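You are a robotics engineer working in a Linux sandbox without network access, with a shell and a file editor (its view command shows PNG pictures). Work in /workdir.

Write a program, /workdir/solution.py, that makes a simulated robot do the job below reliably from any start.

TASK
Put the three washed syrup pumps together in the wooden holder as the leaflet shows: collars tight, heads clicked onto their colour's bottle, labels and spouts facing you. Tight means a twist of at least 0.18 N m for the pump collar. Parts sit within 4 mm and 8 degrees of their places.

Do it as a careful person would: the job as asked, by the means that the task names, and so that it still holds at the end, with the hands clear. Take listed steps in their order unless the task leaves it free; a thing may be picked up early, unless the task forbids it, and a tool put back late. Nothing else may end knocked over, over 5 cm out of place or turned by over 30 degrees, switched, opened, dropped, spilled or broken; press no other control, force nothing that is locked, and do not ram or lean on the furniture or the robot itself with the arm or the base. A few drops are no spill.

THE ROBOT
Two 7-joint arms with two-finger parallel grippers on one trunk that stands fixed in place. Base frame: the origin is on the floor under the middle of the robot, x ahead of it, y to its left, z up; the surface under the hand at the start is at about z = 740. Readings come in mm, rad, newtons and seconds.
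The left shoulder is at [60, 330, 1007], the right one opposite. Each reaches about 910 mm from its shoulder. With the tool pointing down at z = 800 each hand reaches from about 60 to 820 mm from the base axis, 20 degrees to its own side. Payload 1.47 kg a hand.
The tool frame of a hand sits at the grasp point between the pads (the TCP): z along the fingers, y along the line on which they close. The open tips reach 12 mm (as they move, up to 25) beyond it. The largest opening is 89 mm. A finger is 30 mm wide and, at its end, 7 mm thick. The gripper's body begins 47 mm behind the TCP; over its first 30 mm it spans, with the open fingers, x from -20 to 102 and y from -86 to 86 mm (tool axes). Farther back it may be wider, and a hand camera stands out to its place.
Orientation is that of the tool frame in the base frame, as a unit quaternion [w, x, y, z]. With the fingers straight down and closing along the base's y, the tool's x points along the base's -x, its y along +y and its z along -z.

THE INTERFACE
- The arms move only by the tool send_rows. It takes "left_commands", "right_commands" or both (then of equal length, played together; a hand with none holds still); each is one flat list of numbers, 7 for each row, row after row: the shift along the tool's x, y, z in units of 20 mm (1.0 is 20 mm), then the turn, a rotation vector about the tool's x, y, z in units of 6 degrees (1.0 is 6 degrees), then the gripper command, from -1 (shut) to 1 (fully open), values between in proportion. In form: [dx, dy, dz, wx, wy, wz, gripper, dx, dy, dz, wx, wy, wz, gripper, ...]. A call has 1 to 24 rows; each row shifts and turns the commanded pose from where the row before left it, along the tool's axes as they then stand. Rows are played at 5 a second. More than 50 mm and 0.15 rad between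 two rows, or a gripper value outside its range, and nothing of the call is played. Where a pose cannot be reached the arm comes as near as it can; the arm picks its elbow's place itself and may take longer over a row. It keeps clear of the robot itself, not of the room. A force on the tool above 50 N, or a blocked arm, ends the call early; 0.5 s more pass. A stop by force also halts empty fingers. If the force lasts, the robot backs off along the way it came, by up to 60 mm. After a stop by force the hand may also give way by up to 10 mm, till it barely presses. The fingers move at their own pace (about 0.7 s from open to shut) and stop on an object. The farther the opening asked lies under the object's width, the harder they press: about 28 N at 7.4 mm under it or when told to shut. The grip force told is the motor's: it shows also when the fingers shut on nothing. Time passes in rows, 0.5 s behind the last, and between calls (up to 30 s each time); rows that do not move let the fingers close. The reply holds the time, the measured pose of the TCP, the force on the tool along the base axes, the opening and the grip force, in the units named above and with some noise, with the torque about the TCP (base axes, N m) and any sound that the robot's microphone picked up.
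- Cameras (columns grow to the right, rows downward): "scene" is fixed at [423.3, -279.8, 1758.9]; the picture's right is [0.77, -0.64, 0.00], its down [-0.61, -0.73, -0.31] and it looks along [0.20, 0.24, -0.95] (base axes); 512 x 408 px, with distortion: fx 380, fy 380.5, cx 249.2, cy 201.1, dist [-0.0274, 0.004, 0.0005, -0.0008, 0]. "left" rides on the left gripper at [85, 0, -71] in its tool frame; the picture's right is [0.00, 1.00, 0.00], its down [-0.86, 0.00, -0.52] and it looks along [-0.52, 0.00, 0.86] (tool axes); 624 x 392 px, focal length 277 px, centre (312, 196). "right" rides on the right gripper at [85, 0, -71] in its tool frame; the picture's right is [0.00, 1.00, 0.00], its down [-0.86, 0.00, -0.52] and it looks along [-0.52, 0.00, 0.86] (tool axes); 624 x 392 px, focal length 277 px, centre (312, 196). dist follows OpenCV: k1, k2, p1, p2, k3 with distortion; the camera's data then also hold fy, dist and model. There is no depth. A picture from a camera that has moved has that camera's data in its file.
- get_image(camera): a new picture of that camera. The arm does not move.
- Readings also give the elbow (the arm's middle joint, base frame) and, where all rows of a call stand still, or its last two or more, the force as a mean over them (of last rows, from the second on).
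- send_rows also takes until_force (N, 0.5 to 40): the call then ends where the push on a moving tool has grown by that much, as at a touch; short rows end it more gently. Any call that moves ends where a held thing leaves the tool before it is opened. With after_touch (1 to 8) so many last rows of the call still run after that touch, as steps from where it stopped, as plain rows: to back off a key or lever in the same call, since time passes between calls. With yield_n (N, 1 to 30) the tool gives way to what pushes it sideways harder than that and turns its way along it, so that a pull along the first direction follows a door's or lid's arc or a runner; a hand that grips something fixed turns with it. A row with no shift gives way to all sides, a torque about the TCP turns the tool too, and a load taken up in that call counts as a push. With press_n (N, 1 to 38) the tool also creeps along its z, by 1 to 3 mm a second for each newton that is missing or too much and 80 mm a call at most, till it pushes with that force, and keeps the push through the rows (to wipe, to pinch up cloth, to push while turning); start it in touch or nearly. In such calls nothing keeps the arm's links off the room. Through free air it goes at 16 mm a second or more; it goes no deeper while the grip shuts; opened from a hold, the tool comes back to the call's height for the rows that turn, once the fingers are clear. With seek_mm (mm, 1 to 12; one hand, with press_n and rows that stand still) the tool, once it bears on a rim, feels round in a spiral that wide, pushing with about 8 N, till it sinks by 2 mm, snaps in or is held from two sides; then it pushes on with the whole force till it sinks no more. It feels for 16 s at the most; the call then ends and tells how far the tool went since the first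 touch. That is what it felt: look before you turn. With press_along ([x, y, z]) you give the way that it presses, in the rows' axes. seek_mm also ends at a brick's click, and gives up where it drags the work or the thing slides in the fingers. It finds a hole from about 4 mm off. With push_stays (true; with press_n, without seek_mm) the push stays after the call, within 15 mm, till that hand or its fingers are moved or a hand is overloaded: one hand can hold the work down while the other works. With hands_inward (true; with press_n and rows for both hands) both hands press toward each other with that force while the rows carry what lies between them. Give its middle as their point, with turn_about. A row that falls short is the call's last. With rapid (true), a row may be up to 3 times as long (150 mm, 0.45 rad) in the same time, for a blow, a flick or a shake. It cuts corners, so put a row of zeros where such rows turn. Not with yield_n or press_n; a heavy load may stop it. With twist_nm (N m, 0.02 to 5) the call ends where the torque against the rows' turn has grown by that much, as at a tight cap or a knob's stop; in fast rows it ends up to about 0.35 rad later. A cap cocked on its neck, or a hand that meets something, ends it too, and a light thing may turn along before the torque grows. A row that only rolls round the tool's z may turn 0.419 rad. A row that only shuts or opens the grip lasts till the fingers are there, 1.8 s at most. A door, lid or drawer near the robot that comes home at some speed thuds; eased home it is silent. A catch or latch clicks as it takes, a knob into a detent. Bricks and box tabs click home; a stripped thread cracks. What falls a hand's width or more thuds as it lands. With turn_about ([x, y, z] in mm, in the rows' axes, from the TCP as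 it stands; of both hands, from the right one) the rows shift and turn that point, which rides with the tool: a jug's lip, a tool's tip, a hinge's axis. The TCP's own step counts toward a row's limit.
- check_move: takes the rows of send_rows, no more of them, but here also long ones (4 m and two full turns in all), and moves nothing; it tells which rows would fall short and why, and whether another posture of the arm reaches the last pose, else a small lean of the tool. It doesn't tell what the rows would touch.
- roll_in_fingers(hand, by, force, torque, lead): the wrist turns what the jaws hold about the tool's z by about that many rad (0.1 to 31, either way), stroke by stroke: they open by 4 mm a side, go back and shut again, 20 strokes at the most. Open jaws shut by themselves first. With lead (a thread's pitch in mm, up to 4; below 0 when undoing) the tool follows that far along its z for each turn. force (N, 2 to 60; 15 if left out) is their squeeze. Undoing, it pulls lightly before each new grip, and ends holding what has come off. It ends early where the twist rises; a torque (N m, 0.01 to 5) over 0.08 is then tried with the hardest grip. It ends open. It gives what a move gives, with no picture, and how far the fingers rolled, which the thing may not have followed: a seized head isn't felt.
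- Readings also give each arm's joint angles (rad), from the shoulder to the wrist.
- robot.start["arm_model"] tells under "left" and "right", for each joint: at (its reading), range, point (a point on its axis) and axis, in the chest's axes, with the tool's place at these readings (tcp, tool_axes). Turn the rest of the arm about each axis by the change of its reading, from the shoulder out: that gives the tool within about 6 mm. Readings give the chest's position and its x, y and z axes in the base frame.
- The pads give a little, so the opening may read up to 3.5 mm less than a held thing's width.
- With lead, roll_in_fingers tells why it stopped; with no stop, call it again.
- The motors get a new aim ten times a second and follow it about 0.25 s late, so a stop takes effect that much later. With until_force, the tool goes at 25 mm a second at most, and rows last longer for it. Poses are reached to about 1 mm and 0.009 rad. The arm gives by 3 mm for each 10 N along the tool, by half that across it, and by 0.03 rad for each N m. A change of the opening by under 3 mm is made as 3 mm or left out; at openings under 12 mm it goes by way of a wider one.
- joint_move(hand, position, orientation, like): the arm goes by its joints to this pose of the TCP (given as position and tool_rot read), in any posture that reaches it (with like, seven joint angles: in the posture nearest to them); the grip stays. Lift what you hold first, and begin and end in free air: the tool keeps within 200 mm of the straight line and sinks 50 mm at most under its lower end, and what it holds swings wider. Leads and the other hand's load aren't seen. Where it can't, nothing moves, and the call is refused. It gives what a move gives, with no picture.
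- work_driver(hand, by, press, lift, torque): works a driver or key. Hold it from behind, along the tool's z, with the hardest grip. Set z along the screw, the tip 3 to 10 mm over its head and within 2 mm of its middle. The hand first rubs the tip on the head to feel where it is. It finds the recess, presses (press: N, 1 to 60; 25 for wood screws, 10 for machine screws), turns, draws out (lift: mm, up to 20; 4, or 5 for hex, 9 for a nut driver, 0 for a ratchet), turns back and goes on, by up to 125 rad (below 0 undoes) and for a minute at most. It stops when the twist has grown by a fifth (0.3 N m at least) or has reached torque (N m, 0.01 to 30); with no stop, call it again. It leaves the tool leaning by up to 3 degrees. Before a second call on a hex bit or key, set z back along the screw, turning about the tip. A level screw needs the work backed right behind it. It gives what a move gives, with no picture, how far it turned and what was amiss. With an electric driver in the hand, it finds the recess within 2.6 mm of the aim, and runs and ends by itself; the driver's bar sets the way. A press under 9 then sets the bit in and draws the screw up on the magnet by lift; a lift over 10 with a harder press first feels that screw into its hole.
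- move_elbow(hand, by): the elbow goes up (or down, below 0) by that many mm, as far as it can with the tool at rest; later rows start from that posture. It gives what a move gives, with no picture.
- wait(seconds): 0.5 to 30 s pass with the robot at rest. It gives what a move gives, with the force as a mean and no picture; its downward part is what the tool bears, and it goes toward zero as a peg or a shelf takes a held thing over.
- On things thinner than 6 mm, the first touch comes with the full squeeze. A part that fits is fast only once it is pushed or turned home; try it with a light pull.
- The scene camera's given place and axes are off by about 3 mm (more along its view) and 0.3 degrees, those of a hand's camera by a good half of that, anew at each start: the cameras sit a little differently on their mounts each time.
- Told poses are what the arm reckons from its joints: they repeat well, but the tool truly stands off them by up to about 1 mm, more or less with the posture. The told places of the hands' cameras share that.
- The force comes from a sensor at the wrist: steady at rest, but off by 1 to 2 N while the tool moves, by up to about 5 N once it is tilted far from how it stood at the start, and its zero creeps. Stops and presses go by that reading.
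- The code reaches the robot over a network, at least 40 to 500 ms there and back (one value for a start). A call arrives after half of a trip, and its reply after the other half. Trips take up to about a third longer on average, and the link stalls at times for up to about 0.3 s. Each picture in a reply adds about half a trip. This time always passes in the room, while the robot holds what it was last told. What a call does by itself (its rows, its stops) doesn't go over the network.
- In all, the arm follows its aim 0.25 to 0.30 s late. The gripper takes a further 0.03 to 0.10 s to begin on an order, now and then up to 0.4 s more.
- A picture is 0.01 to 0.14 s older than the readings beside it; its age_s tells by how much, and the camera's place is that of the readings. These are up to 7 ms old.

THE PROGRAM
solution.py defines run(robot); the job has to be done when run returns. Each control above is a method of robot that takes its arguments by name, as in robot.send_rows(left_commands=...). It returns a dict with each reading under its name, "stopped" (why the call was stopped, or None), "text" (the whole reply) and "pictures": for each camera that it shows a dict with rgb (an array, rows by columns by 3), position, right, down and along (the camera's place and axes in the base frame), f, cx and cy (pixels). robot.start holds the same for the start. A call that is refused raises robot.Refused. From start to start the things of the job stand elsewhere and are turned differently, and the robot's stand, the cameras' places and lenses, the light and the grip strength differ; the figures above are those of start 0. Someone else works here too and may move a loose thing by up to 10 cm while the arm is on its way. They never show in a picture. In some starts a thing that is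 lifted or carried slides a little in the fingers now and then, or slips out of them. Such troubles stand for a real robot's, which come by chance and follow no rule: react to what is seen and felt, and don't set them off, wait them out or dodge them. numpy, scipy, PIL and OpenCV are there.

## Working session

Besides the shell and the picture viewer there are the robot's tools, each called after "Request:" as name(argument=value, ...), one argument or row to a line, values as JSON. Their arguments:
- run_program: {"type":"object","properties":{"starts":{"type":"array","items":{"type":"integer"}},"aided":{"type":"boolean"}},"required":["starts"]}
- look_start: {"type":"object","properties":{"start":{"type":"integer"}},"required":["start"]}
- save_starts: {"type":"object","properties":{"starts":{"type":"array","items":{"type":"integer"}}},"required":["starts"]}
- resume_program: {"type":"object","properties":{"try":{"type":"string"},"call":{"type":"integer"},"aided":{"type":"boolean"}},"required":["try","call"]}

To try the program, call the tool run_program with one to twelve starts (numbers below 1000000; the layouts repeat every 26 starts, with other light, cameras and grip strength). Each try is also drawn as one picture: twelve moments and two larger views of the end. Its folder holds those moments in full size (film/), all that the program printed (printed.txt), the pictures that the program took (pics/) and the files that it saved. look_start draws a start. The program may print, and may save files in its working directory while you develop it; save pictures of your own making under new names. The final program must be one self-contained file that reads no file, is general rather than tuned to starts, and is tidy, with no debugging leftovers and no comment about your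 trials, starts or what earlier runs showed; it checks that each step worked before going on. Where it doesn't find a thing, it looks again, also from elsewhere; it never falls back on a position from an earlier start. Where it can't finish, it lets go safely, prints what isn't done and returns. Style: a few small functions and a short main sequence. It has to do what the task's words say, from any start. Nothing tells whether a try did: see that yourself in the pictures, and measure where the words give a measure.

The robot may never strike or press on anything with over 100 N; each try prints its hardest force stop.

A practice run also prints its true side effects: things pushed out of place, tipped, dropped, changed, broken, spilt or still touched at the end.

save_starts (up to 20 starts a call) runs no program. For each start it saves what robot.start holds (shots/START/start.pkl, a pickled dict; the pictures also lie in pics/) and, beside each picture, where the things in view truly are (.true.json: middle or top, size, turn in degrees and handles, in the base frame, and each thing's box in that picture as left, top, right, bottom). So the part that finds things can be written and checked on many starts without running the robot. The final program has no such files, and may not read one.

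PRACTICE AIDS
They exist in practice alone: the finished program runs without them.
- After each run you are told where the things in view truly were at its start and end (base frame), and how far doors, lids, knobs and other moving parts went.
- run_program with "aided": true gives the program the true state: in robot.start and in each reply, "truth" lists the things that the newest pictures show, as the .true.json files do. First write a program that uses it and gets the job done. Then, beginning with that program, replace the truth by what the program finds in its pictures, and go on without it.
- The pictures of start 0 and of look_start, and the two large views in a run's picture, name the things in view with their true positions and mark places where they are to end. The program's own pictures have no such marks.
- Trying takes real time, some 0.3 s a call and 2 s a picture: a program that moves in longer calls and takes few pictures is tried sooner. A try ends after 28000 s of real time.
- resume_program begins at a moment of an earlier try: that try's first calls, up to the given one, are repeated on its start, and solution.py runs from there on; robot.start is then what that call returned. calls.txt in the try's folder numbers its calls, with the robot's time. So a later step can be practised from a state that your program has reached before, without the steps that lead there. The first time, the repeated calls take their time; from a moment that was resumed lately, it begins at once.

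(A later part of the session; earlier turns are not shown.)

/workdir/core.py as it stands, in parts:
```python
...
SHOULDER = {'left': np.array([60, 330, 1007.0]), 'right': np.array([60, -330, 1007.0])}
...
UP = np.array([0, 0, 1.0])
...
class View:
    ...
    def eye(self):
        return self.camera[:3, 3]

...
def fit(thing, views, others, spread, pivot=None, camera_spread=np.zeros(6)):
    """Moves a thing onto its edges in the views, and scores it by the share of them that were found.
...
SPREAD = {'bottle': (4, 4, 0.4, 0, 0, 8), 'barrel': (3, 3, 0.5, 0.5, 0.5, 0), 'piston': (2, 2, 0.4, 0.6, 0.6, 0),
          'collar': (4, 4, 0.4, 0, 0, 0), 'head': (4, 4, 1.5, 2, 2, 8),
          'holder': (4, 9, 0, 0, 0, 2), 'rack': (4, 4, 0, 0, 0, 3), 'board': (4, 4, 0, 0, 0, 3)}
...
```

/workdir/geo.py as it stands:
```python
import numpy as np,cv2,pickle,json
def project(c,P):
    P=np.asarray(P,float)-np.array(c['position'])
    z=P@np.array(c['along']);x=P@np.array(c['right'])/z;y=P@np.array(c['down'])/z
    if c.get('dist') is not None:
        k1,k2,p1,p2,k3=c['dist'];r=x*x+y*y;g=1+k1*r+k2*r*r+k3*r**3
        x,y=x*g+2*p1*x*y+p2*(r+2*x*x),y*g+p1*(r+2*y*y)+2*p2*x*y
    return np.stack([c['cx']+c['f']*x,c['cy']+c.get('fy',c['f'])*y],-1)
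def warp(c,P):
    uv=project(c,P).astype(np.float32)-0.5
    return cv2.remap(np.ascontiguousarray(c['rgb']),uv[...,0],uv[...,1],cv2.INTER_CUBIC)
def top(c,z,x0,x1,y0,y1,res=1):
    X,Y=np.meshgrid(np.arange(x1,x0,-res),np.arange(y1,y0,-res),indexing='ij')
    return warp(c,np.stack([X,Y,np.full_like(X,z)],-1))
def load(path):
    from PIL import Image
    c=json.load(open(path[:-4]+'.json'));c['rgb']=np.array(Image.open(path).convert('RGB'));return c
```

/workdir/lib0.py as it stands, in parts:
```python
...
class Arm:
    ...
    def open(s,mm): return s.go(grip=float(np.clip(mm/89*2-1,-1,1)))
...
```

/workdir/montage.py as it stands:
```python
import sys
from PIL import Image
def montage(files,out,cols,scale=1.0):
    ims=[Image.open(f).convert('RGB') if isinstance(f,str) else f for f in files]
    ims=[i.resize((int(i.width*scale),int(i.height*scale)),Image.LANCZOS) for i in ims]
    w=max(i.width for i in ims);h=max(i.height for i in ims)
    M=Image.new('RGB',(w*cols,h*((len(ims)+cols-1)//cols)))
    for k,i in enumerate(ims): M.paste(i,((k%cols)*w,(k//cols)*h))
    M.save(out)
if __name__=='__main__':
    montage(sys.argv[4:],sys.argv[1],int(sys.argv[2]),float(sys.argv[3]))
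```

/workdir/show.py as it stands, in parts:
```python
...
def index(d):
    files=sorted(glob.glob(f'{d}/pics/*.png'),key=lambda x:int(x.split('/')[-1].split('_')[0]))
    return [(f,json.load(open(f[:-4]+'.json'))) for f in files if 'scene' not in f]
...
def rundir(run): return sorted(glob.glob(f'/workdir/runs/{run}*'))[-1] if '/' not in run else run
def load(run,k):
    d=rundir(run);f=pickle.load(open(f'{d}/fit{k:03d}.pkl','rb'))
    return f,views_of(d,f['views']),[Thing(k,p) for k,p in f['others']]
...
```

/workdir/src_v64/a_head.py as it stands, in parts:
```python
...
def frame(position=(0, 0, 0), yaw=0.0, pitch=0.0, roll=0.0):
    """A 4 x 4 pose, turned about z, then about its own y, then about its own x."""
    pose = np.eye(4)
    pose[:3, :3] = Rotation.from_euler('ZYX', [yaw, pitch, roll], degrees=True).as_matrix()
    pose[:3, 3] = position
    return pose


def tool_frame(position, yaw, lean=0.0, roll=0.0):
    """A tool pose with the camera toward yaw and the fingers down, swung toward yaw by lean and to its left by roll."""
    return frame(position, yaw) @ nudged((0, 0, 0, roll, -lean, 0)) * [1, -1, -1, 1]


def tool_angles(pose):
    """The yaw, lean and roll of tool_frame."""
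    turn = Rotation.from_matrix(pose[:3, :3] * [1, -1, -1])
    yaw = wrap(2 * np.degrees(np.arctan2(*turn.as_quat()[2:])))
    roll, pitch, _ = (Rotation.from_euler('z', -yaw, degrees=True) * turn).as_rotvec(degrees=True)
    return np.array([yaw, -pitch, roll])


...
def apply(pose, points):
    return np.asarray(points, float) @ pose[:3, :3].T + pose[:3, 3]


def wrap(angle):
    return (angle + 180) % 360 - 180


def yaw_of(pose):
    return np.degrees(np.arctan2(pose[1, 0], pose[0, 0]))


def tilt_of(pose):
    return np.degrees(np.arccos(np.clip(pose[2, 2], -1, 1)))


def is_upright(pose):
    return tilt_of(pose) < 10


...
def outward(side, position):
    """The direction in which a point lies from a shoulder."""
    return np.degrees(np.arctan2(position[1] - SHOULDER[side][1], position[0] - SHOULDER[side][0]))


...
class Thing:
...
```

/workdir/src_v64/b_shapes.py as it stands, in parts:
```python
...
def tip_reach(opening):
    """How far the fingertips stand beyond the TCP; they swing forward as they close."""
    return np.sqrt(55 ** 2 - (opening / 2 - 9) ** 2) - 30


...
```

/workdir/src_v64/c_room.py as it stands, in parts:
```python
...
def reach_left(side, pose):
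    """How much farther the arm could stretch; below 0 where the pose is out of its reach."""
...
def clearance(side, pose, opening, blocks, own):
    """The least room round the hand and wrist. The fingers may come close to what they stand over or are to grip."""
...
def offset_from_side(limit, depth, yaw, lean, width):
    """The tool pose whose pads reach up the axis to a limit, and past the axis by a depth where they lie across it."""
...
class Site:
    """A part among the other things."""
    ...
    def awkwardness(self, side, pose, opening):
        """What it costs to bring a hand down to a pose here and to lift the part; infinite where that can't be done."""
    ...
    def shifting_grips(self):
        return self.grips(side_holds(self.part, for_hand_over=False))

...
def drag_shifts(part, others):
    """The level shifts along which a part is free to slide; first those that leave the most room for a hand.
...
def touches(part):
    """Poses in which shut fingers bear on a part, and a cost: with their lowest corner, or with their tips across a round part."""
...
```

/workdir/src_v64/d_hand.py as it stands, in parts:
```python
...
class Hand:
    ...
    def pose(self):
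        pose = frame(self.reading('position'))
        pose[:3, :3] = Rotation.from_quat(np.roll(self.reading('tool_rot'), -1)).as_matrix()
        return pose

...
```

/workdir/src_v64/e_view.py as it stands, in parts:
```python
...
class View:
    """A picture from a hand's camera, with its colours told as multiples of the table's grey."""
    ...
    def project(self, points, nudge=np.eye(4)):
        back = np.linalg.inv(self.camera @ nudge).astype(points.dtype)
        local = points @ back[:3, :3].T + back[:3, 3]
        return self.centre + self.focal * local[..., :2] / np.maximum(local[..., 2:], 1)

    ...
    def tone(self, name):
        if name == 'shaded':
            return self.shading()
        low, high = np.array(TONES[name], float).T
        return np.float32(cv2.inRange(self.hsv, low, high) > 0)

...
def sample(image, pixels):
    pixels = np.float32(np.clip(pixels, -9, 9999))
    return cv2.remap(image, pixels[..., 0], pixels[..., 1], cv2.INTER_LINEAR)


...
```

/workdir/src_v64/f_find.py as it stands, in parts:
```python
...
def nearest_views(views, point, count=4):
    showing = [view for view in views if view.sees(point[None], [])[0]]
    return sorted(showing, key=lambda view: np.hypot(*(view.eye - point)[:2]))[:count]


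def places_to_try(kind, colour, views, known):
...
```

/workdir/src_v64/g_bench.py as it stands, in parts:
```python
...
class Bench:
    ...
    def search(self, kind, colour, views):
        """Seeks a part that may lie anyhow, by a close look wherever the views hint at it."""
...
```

```bash
cd /workdir && export OMP_NUM_THREADS=1 OPENBLAS_NUM_THREADS=1; cat > t_tmp.py <<'E'
from show import *
np.set_printoptions(precision=1,suppress=True)
d=rundir('065_start529');I=index(d)
def view(k):
    p=geo.load(I[k][0]);cam=np.eye(4);cam[:3]=np.column_stack([p[n] for n in ('right','down','along','position')])
    c=np.eye(4);c[:3]=np.array([[0,1,0],[-.857,0,-.515],[-.515,0,.857],[85,0,-71]]).T
    return View(p,cam@np.linalg.inv(c),89,np.eye(4))
for first in (2,14,26):
    V=[view(k) for k in range(first,first+12)]
    for place,match in places_to_try('holder',None,V,[]):
        t=Thing('holder',place);near=nearest_views(V,t.middle);fit(t,near,[],SPREAD['holder']);print(first,place[:3,3],round(yaw_of(place)),round(match,2),'->',t.pose[:3,3],round(yaw_of(t.pose),1),round(t.score,2))
V=[view(k) for k in range(2,14)];near=nearest_views(V,np.array([550,-150,760.]))
ims=[]
for v in near[:3]:
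    ims+=[Image.fromarray(np.uint8(np.clip(v.rgb*110,0,255))).resize((416,261))]
for v in near[:3]:
    ims+=[Image.fromarray(np.uint8(v.tone('wood')*255)).convert('RGB').resize((416,261))]
    px=v.project(np.array([[550-33,-150,775.5],[550,-105,775.5],[550,-195,775.5],[583,-130,775.5]]));print(sample(v.hsv,px[None])[0].round(2).tolist())
W=Image.new('RGB',(416*3,522))
for k,i in enumerate(ims): W.paste(i,(416*(k%3),261*(k//3)))
W.save('v/a.png')
E
python t_tmp.py
```

```text
2 [ 550. -150.  740.] 0 0.71 -> [ 550.2 -151.4  740. ] -0.3 0.47
2 [ 550. -114.  740.] 0 0.6 -> [ 551. -113.  740.] 0.3 0.35
2 [ 550. -186.  740.] 0 0.59 -> [ 551.1 -189.   740. ] 0.2 0.33
2 [ 550. -222.  740.] 0 0.49 -> [ 550.3 -222.4  740. ] 0.3 0.36
2 [550. -78. 740.] 0 0.49 -> [551.1 -79.  740. ] 0.1 0.27
14 [ 550. -150.  740.] 0 0.7 -> [ 550.5 -151.4  740. ] -0.1 0.48
14 [ 550. -114.  740.] 0 0.59 -> [ 550.9 -112.9  740. ] 0.4 0.36
14 [ 550. -186.  740.] 0 0.58 -> [ 550.7 -189.1  740. ] 0.1 0.32
14 [550. -78. 740.] 0 0.48 -> [550.8 -78.8 740. ] 0.2 0.28
14 [ 550. -222.  740.] 0 0.48 -> [ 549.8 -221.5  740. ] 0.1 0.36
26 [ 550. -150.  740.] 0 0.7 -> [ 550.9 -151.5  740. ] 0.1 0.51
26 [ 550. -114.  740.] 0 0.59 -> [ 550.9 -112.8  740. ] 0.3 0.37
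26 [ 550. -186.  740.] 0 0.59 -> [ 551.  -188.8  740. ] 0.0 0.33
26 [ 550. -222.  740.] 0 0.48 -> [ 550.3 -221.6  740. ] 0.3 0.34
26 [550. -78. 740.] 0 0.48 -> [550.9 -78.8 740. ] 0.1 0.26
[[32.70000076293945, 0.4699999988079071, 1.4800000190734863], [31.729999542236328, 0.49000000953674316, 1.3700000047683716], [32.09000015258789, 0.47999998927116394, 1.309999942779541], [30.56999969482422, 0.47999998927116394, 1.3700000047683716]]
[[33.5, 0.49000000953674316, 1.4900000095367432], [31.899999618530273, 0.5299999713897705, 1.3799999952316284], [33.279998779296875, 0.5099999904632568, 1.4600000381469727], [32.599998474121094, 0.5299999713897705, 1.3899999856948853]]
[[33.41999816894531, 0.5, 1.4299999475479126], [31.739999771118164, 0.5099999904632568, 1.3799999952316284], [32.2599983215332, 0.5099999904632568, 1.340000033378601], [29.850000381469727, 0.49000000953674316, 1.2799999713897705]]
```

View /workdir/v/a.png

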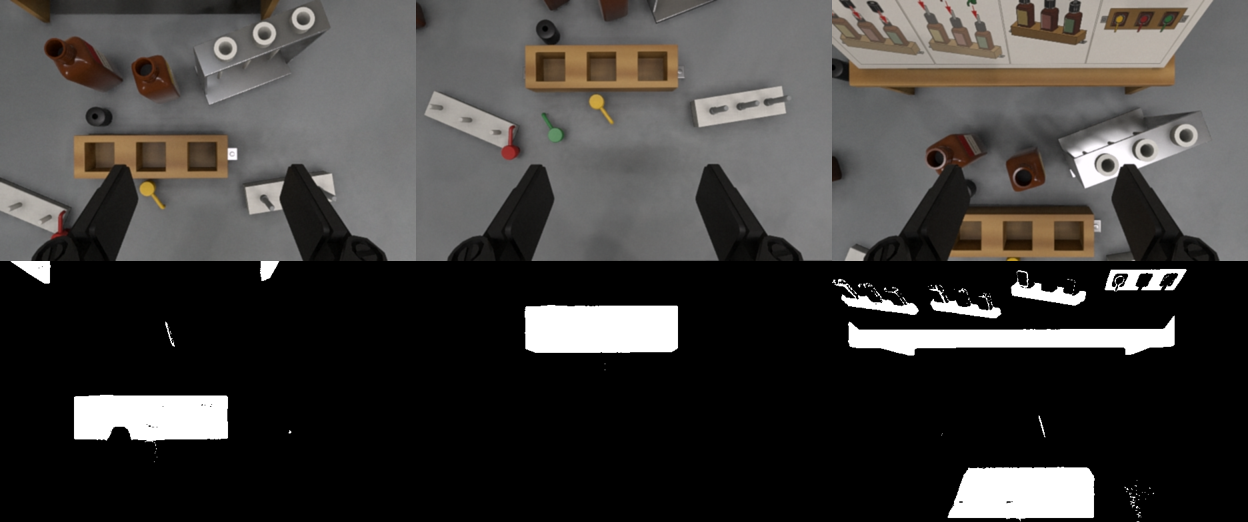

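```bash
cd /workdir && export OMP_NUM_THREADS=1 OPENBLAS_NUM_THREADS=1; cat > t_hold.py <<'E'
from show import *
import re
np.set_printoptions(precision=2,suppress=True,linewidth=200)
c=np.eye(4);c[:3]=np.array([[0,1,0],[-.857,0,-.515],[-.515,0,.857],[85,0,-71]]).T
def view(f):
    p=geo.load(f);cam=np.eye(4);cam[:3]=np.column_stack([p[n] for n in ('right','down','along','position')])
    return View(p,cam@np.linalg.inv(c),89,np.eye(4))
out=[]
for d in sorted(glob.glob('/workdir/runs/0[3-6]*')):
    try: L=open(d+'/log.txt').read()
    except: continue
    if not L.startswith('[1 ') or 'find holder' not in L: continue
    I=index(d);V=[view(I[k][0]) for k in range(2,14)];row=[]
    for W in (V,V[6:]):
        r=[]
        for place,match in places_to_try('holder',None,W,[]):
            t=Thing('holder',place);fit(t,nearest_views(W,t.middle),[],SPREAD['holder']);r.append((t.score+match,t.score,*t.pose[:2,3]))
        r.sort(reverse=True);b=r[0];row+=[b[1],b[0]-r[1][0],abs(b[2]-round(b[2]/50)*50),abs(b[3]-round(b[3]/50)*50)]
    out.append(row)
out=np.array(out);print(len(out));print('score margin dx dy | right only');print(np.percentile(out,[0,3,10,50,100],axis=0))
E
time python t_hold.py; grep -h ' find ' runs/0[56]*/log.txt | awk '$5!="NONE"{for(i=5;i<=NF;i++) if($i=="tilt") print $4,$(i-1)}' | sort -k1,1 -k2,2n | awk '{n[$1]++; if(n[$1]<=5) s[$1]=s[$1]" "$2} END{for(k in n) print k,n[k],s[k]}'; grep -h ' find .* NONE' runs/06[2-4]*/log.txt | awk '$1!=""{print $4}' | sort | uniq -c
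```

```text
69
score margin dx dy | right only
[[0.47 0.24 0.   0.05 0.42 0.21 0.   0.04]
 [0.53 0.26 0.03 0.08 0.58 0.34 0.03 0.05]
 [0.59 0.31 0.11 0.22 0.63 0.37 0.1  0.16]
 [0.84 0.47 0.58 0.92 0.91 0.51 0.58 0.92]
 [0.99 0.58 4.23 3.3  0.99 0.61 4.23 3.31]]
barrel 104  0.54 0.59 0.60 0.62 0.63
board 32  0.63 0.71 0.71 0.74 0.75
piston 96  0.62 0.68 0.70 0.71 0.71
holder 32  0.51 0.56 0.57 0.58 0.60
rack 32  0.64 0.76 0.77 0.79 0.81
head 111  0.53 0.75 0.76 0.77 0.78
bottle 102  0.51 0.55 0.65 0.67 0.70
collar 106  0.63 0.66 0.74 0.75 0.77
      1 barrel
      7 bottle
      1 head
real	4m20.343s
user	4m16.171s
sys	0m2.245s
```

```bash
cd /workdir && export OMP_NUM_THREADS=1 OPENBLAS_NUM_THREADS=1; python show.py 065_start530 122a 160a; cp v/a.png v/b.png; python show.py 065_start527 151aw; python - <<'E'
from PIL import Image
a=Image.open('/workdir/v/b.png');b=Image.open('/workdir/v/a.png');print(a.size,b.size)
W=Image.new('RGB',(max(a.width,b.width),a.height+b.height));W.paste(a,(0,0));W.paste(b,(0,a.height));W.save('/workdir/v/a.png')
E
grep -E 'examine#|hints' runs/065_start530/log.txt | sed -n '/piston/,$p' | cut -c1-200 | head -7
```

```text
(1200, 600) (1200, 300)
[524 1129s]   examine#120 piston guess [632.1  -6.9 738.1] -> [634.1  -4.6 774. ] merit 0.35 edge 0.37 tilt 23 views 7
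[537 1190s]   examine#121 piston guess [646.4  -1.9 746.3] -> [650.7  -0.8 747.1] merit 0.44 edge 0.43 tilt 92 views 7
[544 1233s]   examine#122 piston guess [766.4 -43.  746.2] -> [756.5 -46.2 746.1] merit 0.42 edge 0.44 tilt 93 views 5
[556 1266s]   examine#123 piston guess [ 623.3 -109.4  884.5] -> [618.8 -93.  871.7] merit 0.22 edge 0.31 tilt 149 views 7
[556 1266s]   hints 0.48@[632.  -7. 738.] 0.47@[647.  -3. 756.] 0.45@[766. -43. 746.] 0.45@[646.  -2. 746.] 0.44@[766. -43. 746.]
[569 1333s]   examine#124 head guess [636.1  -7.1 751.9] -> [635.8  -6.8 751.7] merit 0.55 edge 0.74 tilt 179 views 7
[569 1333s]   hints 0.67@[636.  -7. 752.] 0.67@[636.  -7. 752.] 0.61@[636.  -7. 752.] 0.29@[634. -66. 837.]
```

View /workdir/v/a.png

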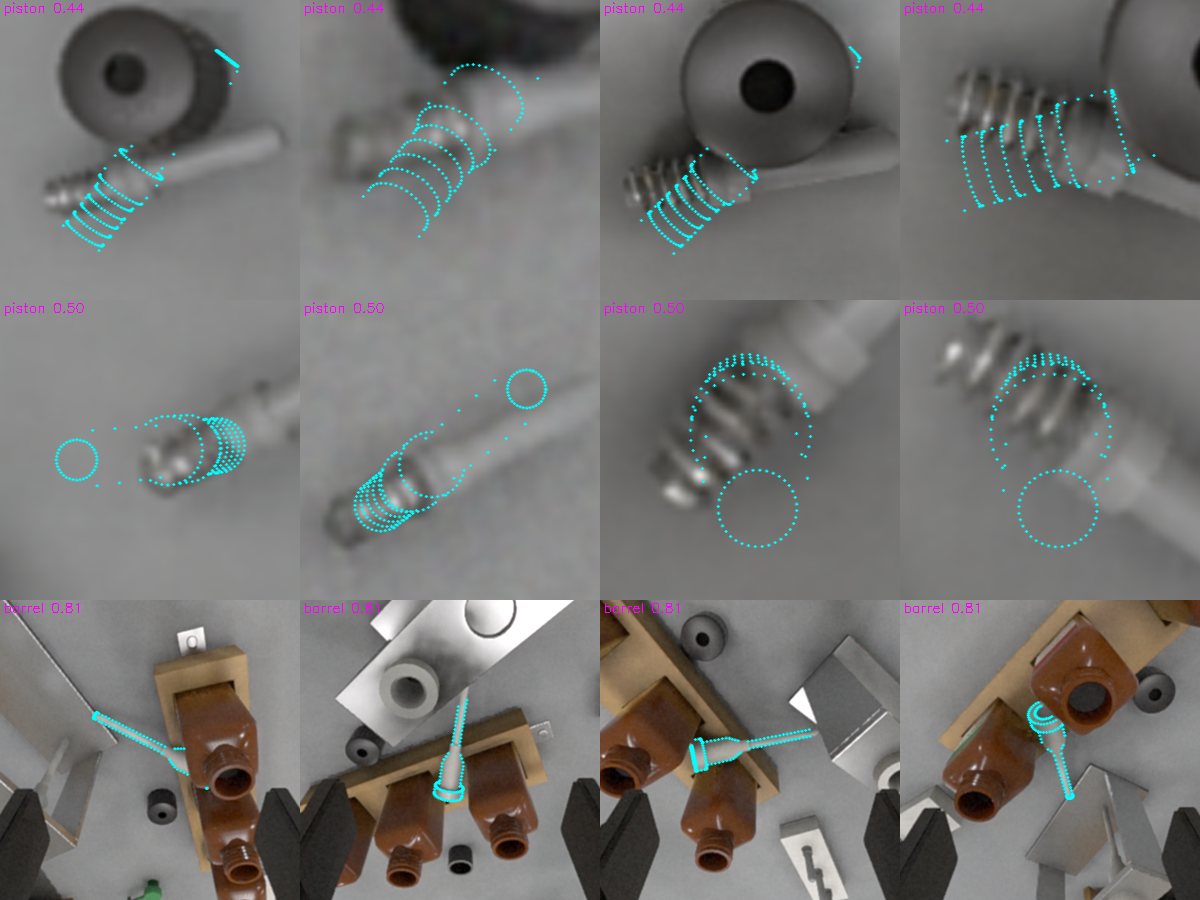

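```bash
cd /workdir && export OMP_NUM_THREADS=1 OPENBLAS_NUM_THREADS=1; cat t_pist.py | head -40; cat > t_tmp.py <<'E'
from show import *
np.set_printoptions(precision=1,suppress=True,linewidth=200)
d=rundir('065_start527');print(sorted(glob.glob(d+'/state7*')))
things,holder,pumps,*_=pickle.load(open(sorted(glob.glob(d+'/state7*'))[0],'rb'))
for t in things: print(t.kind,t.pose[:3,3],round(yaw_of(t.pose)),round(tilt_of(t.pose)),end=' | ')
part=[t for t in things if t.kind=='barrel' and not is_upright(t.pose)][0];others=[t for t in things if t is not part]
print('\n',apply(part.pose,[(0,0,0),(0,0,76),(0,0,125)]))
site=Site(part,others);res=[]
for z in (10,25,40,55,70,95,110):
    top=apply(part.pose,(0,0,z))+UP*(3.3 if z<80 else 10.2)
    for yaw,lean,roll,side in product(range(0,360,15),(0,-15,15,-30,30,45,60),(0,-12,12,-25,25),SHOULDER):
        pose=tool_frame(top,yaw,lean,roll);corner=np.sign(pose[2,:2].round(3))*(13,5);pose=pose@frame((*corner,-tip_reach(0)))
        askew=abs(wrap(yaw-outward(side,top)))
        if reach_left(side,pose)>0 and not(abs(lean)>25 and askew>110-lean): res.append((round(clearance(side,pose,0,site.blocks,site.own),1),z,yaw,lean,roll,side))
print(sorted(res)[::-1][:12])
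E
python t_tmp.py
```

```text
from show import *
import sys
ims=[]
run='015_start302'
for k in map(int,sys.argv[1:]):
    f,V,O=load(run,k);v=V[-1];t=Thing('piston',f['before'])
    c=v.project(apply(t.pose,[(0,0,0),(0,0,64)]));m=c.mean(0);h=max(abs(c[0]-c[1]).max()*0.6,35);z=560/(2*h)
    A=np.array([[z,0,-(m[0]-h/2)*z],[0,z,-(m[1]-h)*z]])
    im=cv2.warpAffine(np.float32(v.pic['rgb']) if hasattr(v,'pic') else v.rgb*110,A,(280,560),flags=cv2.INTER_CUBIC);im=np.clip(im*1.3,0,255).astype(np.uint8)
    e=apply(np.linalg.inv(t.pose),v.eye);u=e*[1,1,0];u/=np.linalg.norm(u);w=np.cross(UP,u)
    for zz in range(0,66,4):
        for s in (-1,1):
            p=A@[*v.project(apply(t.pose,w*9*s+UP*zz)),1];cv2.circle(im,tuple(np.int32(p)),2,(0,255,255),-1)
        if zz%8==0: cv2.putText(im,str(zz),tuple(np.int32(p)+[5,4]),0,0.4,(255,255,0),1)
    cv2.putText(im,f'{k} {np.degrees(np.arctan2(np.hypot(*e[:2]),e[2]-30)):.0f}deg',(3,12),0,0.45,(255,0,255),1)
    ims.append(Image.fromarray(im))
montage.montage(ims,'/workdir/v/a.png',len(ims))
['/workdir/runs/065_start527/state713.pkl', '/workdir/runs/065_start527/state742.pkl', '/workdir/runs/065_start527/state771.pkl']
holder [ 550.6 -100.5  740. ] 0 0 | leaflet [805.9 -98.7 740. ] 0 0 | barrel [550.2 -99.7 754. ] 20 0 | barrel [549.6 -11.  754. ] 80 0 | stand [ 707.7 -232.1  740. ] -72 0 | bottle [551.2 -99.  744. ] -180 1 | bottle [550.1  -9.8 744. ] -179 1 | rack [ 552.5 -391.8  740. ] 78 0 | board [512.9 184.8 740. ] 87 0 | piston [ 562.9 -343.   743.9] 78 0 | piston [ 552.7 -392.   743.7] 78 0 | piston [ 542.5 -441.   743.6] 78 0 | collar [611.6 225.1 739.7] -1 0 | collar [617.4 -70.4 740.1] -1 0 | head [475.1 263.2 740.5] 145 1 | head [442.9 144.9 739.2] 113 0 | head [667.8  95.6 739.8] 23 2 | collar [396.3 -84.  766.2] -1 180 |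 bottle [ 550.6 -190.9  744. ] 180 0 | barrel [ 653.7 -203.7  753.7] 127 70 | 
 [[ 653.7 -203.7  753.7]
 [ 593.9 -164.7  779.9]
 [ 555.4 -139.6  796.7]]
[(np.float64(10.5), 10, 60, 60, 12, 'right'), (np.float64(9.8), 55, 210, -15, -25, 'right'), (np.float64(8.2), 70, 285, 30, -25, 'left'), (np.float64(8.1), 55, 180, 0, 12, 'right'), (np.float64(8.1), 55, 180, 0, 12, 'left'), (np.float64(8.0), 55, 270, 60, -25, 'left'), (np.float64(7.0), 10, 45, 60, 25, 'right'), (np.float64(6.9), 70, 180, 0, 0, 'right'), (np.float64(6.8), 40, 210, -15, -12, 'right'), (np.float64(6.5), 70, 210, -15, -25, 'right'), (np.float64(6.5), 55, 210, 0, -12, 'right'), (np.float64(6.0), 55, 165, 0, 0, 'right')]
```

```bash
cd /workdir && export OMP_NUM_THREADS=1 OPENBLAS_NUM_THREADS=1; cat > t_tmp.py <<'E'
from show import *
import time
np.set_printoptions(precision=1,suppress=True,linewidth=200)
d=rundir('065_start527')
things,holder,pumps,*_=pickle.load(open(sorted(glob.glob(d+'/state7*'))[0],'rb'))
part=[t for t in things if t.kind=='barrel' and not is_upright(t.pose)][0];others=[t for t in things if t is not part]
site=Site(part,others);res=[];rng=np.random.default_rng(0);up=np.degrees(np.arctan2(part.pose[2,1],part.pose[2,0]));t0=time.time()
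for _ in range(12000):
    limit,depth,yaw,lean=rng.uniform(25,82),rng.uniform(3.5,9),up+rng.choice([0,180])+rng.uniform(-40,40),rng.choice([-1,1])*rng.uniform(50,165)
    off=offset_from_side(limit,depth,yaw,lean,6.6);pose=part.pose@off
    if 180-tilt_of(pose)>63: continue
    for side in SHOULDER:
        if reach_left(side,pose)>0: res.append((round(clearance(side,pose,17.6,site.blocks,site.own),1),site.awkwardness(side,pose,17.6)<np.inf,side,np.array([limit,depth,wrap(yaw-up),lean]),tool_angles(pose)))
print(time.time()-t0)
for r in sorted(res,key=lambda r:-r[0])[:8]: print(r)
print(len(site.shifting_grips()),len(drag_shifts(part,others)),drag_shifts(part,others)[:5])
print(sum(site.awkwardness(side,pose,0)<np.inf for (pose,c),side in product(touches(part),SHOULDER)))
E
python t_tmp.py
```

```text
5.031574726104736
(np.float64(1.9), False, 'right', array([ 56.9,   3.6, -39.3, -85.5]), array([-41.9, -17.9,  37.2]))
(np.float64(1.6), False, 'right', array([ 63.5,   8. , -38.8, -86.6]), array([-41.4, -18.8,  36.8]))
(np.float64(1.5), False, 'right', array([ 61.2,   8.8, 140.2, 107.6]), array([145.9,  36.5, -40.2]))
(np.float64(0.4), False, 'right', array([ 69.6,   3.9, 162.1,  82.4]), array([142.5,  13.1, -16.9]))
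(np.float64(0.3), False, 'right', array([ 72.4,   4.3, 161.6,  87.4]), array([143.1,  17.9, -17.6]))
(np.float64(0.2), False, 'right', array([ 68.9,   8.9, 165.7,  79.8]), array([143.1,  10.4, -13.4]))
(np.float64(-0.2), False, 'right', array([ 63.1,   4.8, 159.9,  75.3]), array([140.8,   6.4, -18.9]))
(np.float64(-0.4), False, 'right', array([ 73.1,   5.3, 163.5,  80.1]), array([142.5,  10.8, -15.6]))
0 1 [array([ 16.7, -10.9,   0. ])]
8
```

```bash
cd /workdir && cat > t_drops.py <<'E'
import glob,re,numpy as np
np.set_printoptions(precision=0,suppress=True)
v=lambda s:np.array([float(x) for x in s.split()])
rows=[];seen=set()
for f in sorted(glob.glob('runs/0[2-7]*/log.txt')):
    L=[l for l in open(f) if 'fit#' not in l or 'see_held' in l]
    for i,l in enumerate(L):
        if m:=re.search(r'TROUBLE the (\w+) slipped',l):
            kind=m[1];inj=any('INJECT' in x for x in L[i-3:i]);doing=[x.split()[2] for x in L[:i] if re.search(r'\] (insert|set_down|hand_over|take)',x)][-1]
            at=[v(g[1]) for x in L[i:i+3] if (g:=re.search(r'open .*?\[(.*?)\] F',x))]
            end=None
            for x in L[i+1:]:
                if (g:=re.search(rf'examine#\d+ {kind} .*-> \[(.*?)\] merit (\S+)',x)) and float(g[2])>0.45: end=v(g[1]);break
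                if re.search(r'\] (take|drag)',x): break
            if at: rows.append((kind,inj,doing,at[0],end,f.split('/')[1]))
for kind in ('bottle','barrel','piston','collar','head'):
    R=[r for r in rows if r[0]==kind];d=np.array([np.hypot(*(r[4]-r[3])[:2]) for r in R if r[4] is not None])
    print(kind,'natural',sum(not r[1] for r in R),{k:sum(not r[1] and r[2]==k for r in R) for k in ('insert','set_down','hand_over','take')},'injected',sum(r[1] for r in R),'dist',np.percentile(d,[25,50,75,90,100]),'unfound',sum(r[4] is None for r in R))
for r in rows:
    if r[0] in('head','collar') and (not r[1] or r[4] is None): print(r[5],r[0],'inj' if r[1] else 'nat',r[2],r[3],None if r[4] is None else (r[4]-r[3])[:2])
E
python t_drops.py
```

```text
bottle natural 21 {'insert': 9, 'set_down': 8, 'hand_over': 0, 'take': 4} injected 20 dist [ 15. 101. 136. 195. 252.] unfound 2
barrel natural 4 {'insert': 2, 'set_down': 2, 'hand_over': 0, 'take': 0} injected 48 dist [ 18.  65. 111. 133. 942.] unfound 2
piston natural 1 {'insert': 1, 'set_down': 0, 'hand_over': 0, 'take': 0} injected 42 dist [ 14.  36.  64. 125. 343.] unfound 5
collar natural 8 {'insert': 2, 'set_down': 6, 'hand_over': 0, 'take': 0} injected 16 dist [ 43.  85. 181. 229. 420.] unfound 3
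head natural 10 {'insert': 3, 'set_down': 5, 'hand_over': 2, 'take': 0} injected 14 dist [ 75. 119. 186. 260. 406.] unfound 8
022_start318 head nat insert [467. 123. 972.] None
022_start323 collar nat insert [606. -24. 905.] None
022_start323 collar nat set_down [598.  49. 939.] None
022_start323 head nat insert [515. -40. 900.] None
025_start320 collar nat set_down [406. 175. 885.] [-62. -72.]
025_start320 head nat insert [555. -48. 906.] [-183.   43.]
025_start320 head nat hand_over [ 346.  173. 1010.] [83.  6.]
025_start320 head nat hand_over [ 300.  499. 1151.] None
033_start412 collar nat set_down [354.  25. 959.] [130. 113.]
033_start415 collar nat insert [ 516. -220.  958.] [-246.  112.]
034_start5 head inj insert [ 552. -111.  954.] None
034_start5 head inj insert [519. -90. 960.] None
034_start7 collar nat set_down [584. 200. 958.] None
039_start7 collar nat set_down [584. 201. 960.] [28. 29.]
060_start543 head nat set_down [509. -47. 924.] None
060_start543 head nat set_down [452. -99. 974.] None
062_start569 collar nat set_down [ 454. -351.  962.] [-100.  -20.]
063_start516 head nat set_down [ 419. -197.  982.] [-114. -139.]
064_start521 head nat set_down [404.  28. 974.] [-46.  28.]
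065_start526 head nat set_down [455. 128. 960.] None
```

```bash
cd /workdir && cat t_plan.py; cat truthlay.py | head -30
```

```text
"""Planner check without the robot: parts are teleported."""
import sys,time,numpy as np,core,truthlay
from core import *
np.set_printoptions(precision=0,suppress=True)
class FakeHand:
    def __init__(s,side): s.side=side;s.part=None
    def rise(s,by): pass
    def let_go(s): s.part=None
class Fake(Bench):
    def __init__(s,T):
        s.things=T;s.holder=[t for t in T if t.kind=='holder'][0];s.pumps={c:[] for c in COLOURS};s.hands={k:FakeHand(k) for k in SHOULDER};s.right=s.hands['right'];s.left=s.hands['left'];s.log=[];s.earlier=[1]
    def take(s,part,grip):
        h=s.hands[grip.side];h.part,h.grip=part,grip;P=part.pose@grip.offset;site=Site(part,s.others(part))
        room=clearance(grip.side,P,grip.opening,site.blocks,site.own);s.last=f'{part.kind[:3]}{(part.colour or " ")[0]}:{grip.side[0]} c{grip.cost:.0f} l{tool_angles(P)[1]:.0f} w{grip.width:.0f} r{room:.0f}'
        if grip.cost>30 or room<7: s.log.append(s.last)
    def set_down(s,hand,pose): hand.part.pose=pose;hand.part=None;s.relays+=1
    def hand_over(s):
        part=s.left.part;s.left.part=None;s.right.part=part;s.right.grip=taking_grip(part.kind,s.left.grip);part.pose=frame(MEETING+150*UP);s.log.append('HO '+s.last)
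        s.right.origin=frame(free_spots(s.others(part),MEETING)[0],-tool_angles(s.right.grip.offset)[0])
    def lift(s,hand): pass
    def examine(s,part): return 2
    def drag(s,part): side,pose,shift=plan_dragging(part,s.others(part));part.pose=shifted(part.pose,shift);s.log.append("DRAG "+part.kind)
def insert(b,colour):
    p=b.right.part;seat=b.seat(p.kind,colour);c,t=Site(Thing(p.kind,seat),b.others(p)).best_turn(b.right.grip);assert c<np.inf;p.pose=seat
core.insert=insert
for n in ('click_on','tighten','inspect','find_label','straighten'): setattr(core,n,lambda *a:None)
def shuffle(T,rng):
    for _ in range(300):
        t=rng.choice([t for t in T if t.kind in('bottle','collar','head') and t.pose[2,3]<745]);a=rng.uniform(0,7);P=shifted(t.pose,rng.uniform(30,100)*np.array([np.cos(a),np.sin(a),0]))@frame(yaw=rng.uniform(-30,30))
        pts=apply(P,np.vstack([s.corners for s in SOLIDS[t.kind]]));pts[:,2]=741
        if distances(pts,blocks_of([o for o in T if o is not t])).min()>15 and 320<P[0,3]<850: t.pose=P;return
if __name__=='__main__':
  for s in range(int(sys.argv[1]),int(sys.argv[2]),2):
    T=truthlay.layout(s);rng=np.random.default_rng(s)
    if s>=26:
        for _ in range(2): shuffle(T,rng)
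    b=Fake(T);b.relays=0;t0=time.time()
    try: assemble(b);r='ok'
    except Trouble as e: r=f'FAIL {e} '+str([(t.kind,t.pose[:2,3]-b.holder.pose[:2,3],round(yaw_of(t.pose))) for t in b.loose(*KINDS)][-3:])
    print(s,r,b.relays,f'{time.time()-t0:.0f}s',' | '.join(b.log),flush=True)
import json,numpy as np,cv2,os
from core import Thing,frame,apply
import geo
def to_thing(t):
    n=t['name'];c=np.array(t['centre'],float);z0=t['foot_top_z'][0]
    kind={'peg board':'board','drying stand':'stand','piston holder':'rack'}.get(n,n.split()[-1])
    col={'vanilla':'yellow','cherry':'red','mint':'green','yellow':'yellow','red':'red','green':'green'}.get(n.split()[0])
    if kind in('board','stand','rack'): return Thing(kind,frame([c[0],c[1],740],t['yaw']))
    if kind not in('bottle','barrel','piston','collar','head'): return None
    P=frame(c,t['yaw']+90,0,180) if t['tilt']>170 else frame(c,t['yaw']-90)
    if kind=='head' and 2<t['tilt']<10: P=frame(c,t['yaw']-90,-t['tilt'])
    P[:3,3]=apply(P,(-18 if kind=='head' else 0,0,-t['size'][2]/2))
    th=Thing(kind,P,col);th.tilt=t['tilt'];return th
def holder_of(s):
    if os.path.exists('/workdir/holders.json'): return json.load(open('/workdir/holders.json'))[str(s%26)]
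    best={}
    for cam in ('scene','right','left'):
        c=geo.load(f'/workdir/shots/{s}/pics/000_{cam}.png')
        for x in (450,500,550,600,650):
            for y in range(-400,101,50):
                X,Y=np.meshgrid(np.arange(-50,51,2.),np.arange(-150,151,2.),indexing='ij')
                im=geo.warp(c,np.stack([X+x,Y+y,0*X+774],-1)).astype(float)
                m=(abs(X)<38)&(abs(Y)<134)&~((abs(X)<26)&(abs((Y+45)%90-45)<26))
                f=(im[...,0]-im[...,2]>40)&(im[...,1]>0.6*im[...,0])
                best[x,y]=best.get((x,y),0)+f[m].mean()-f[~m].mean()
    return max(best,key=best.get)
def layout(s):
    s%=26;T=[]
    for d in [s]+[k for k in range(s+26,400,26) if os.path.exists(f'/workdir/shots/{k}')]:
        for cam in ('scene','right','left'):
```

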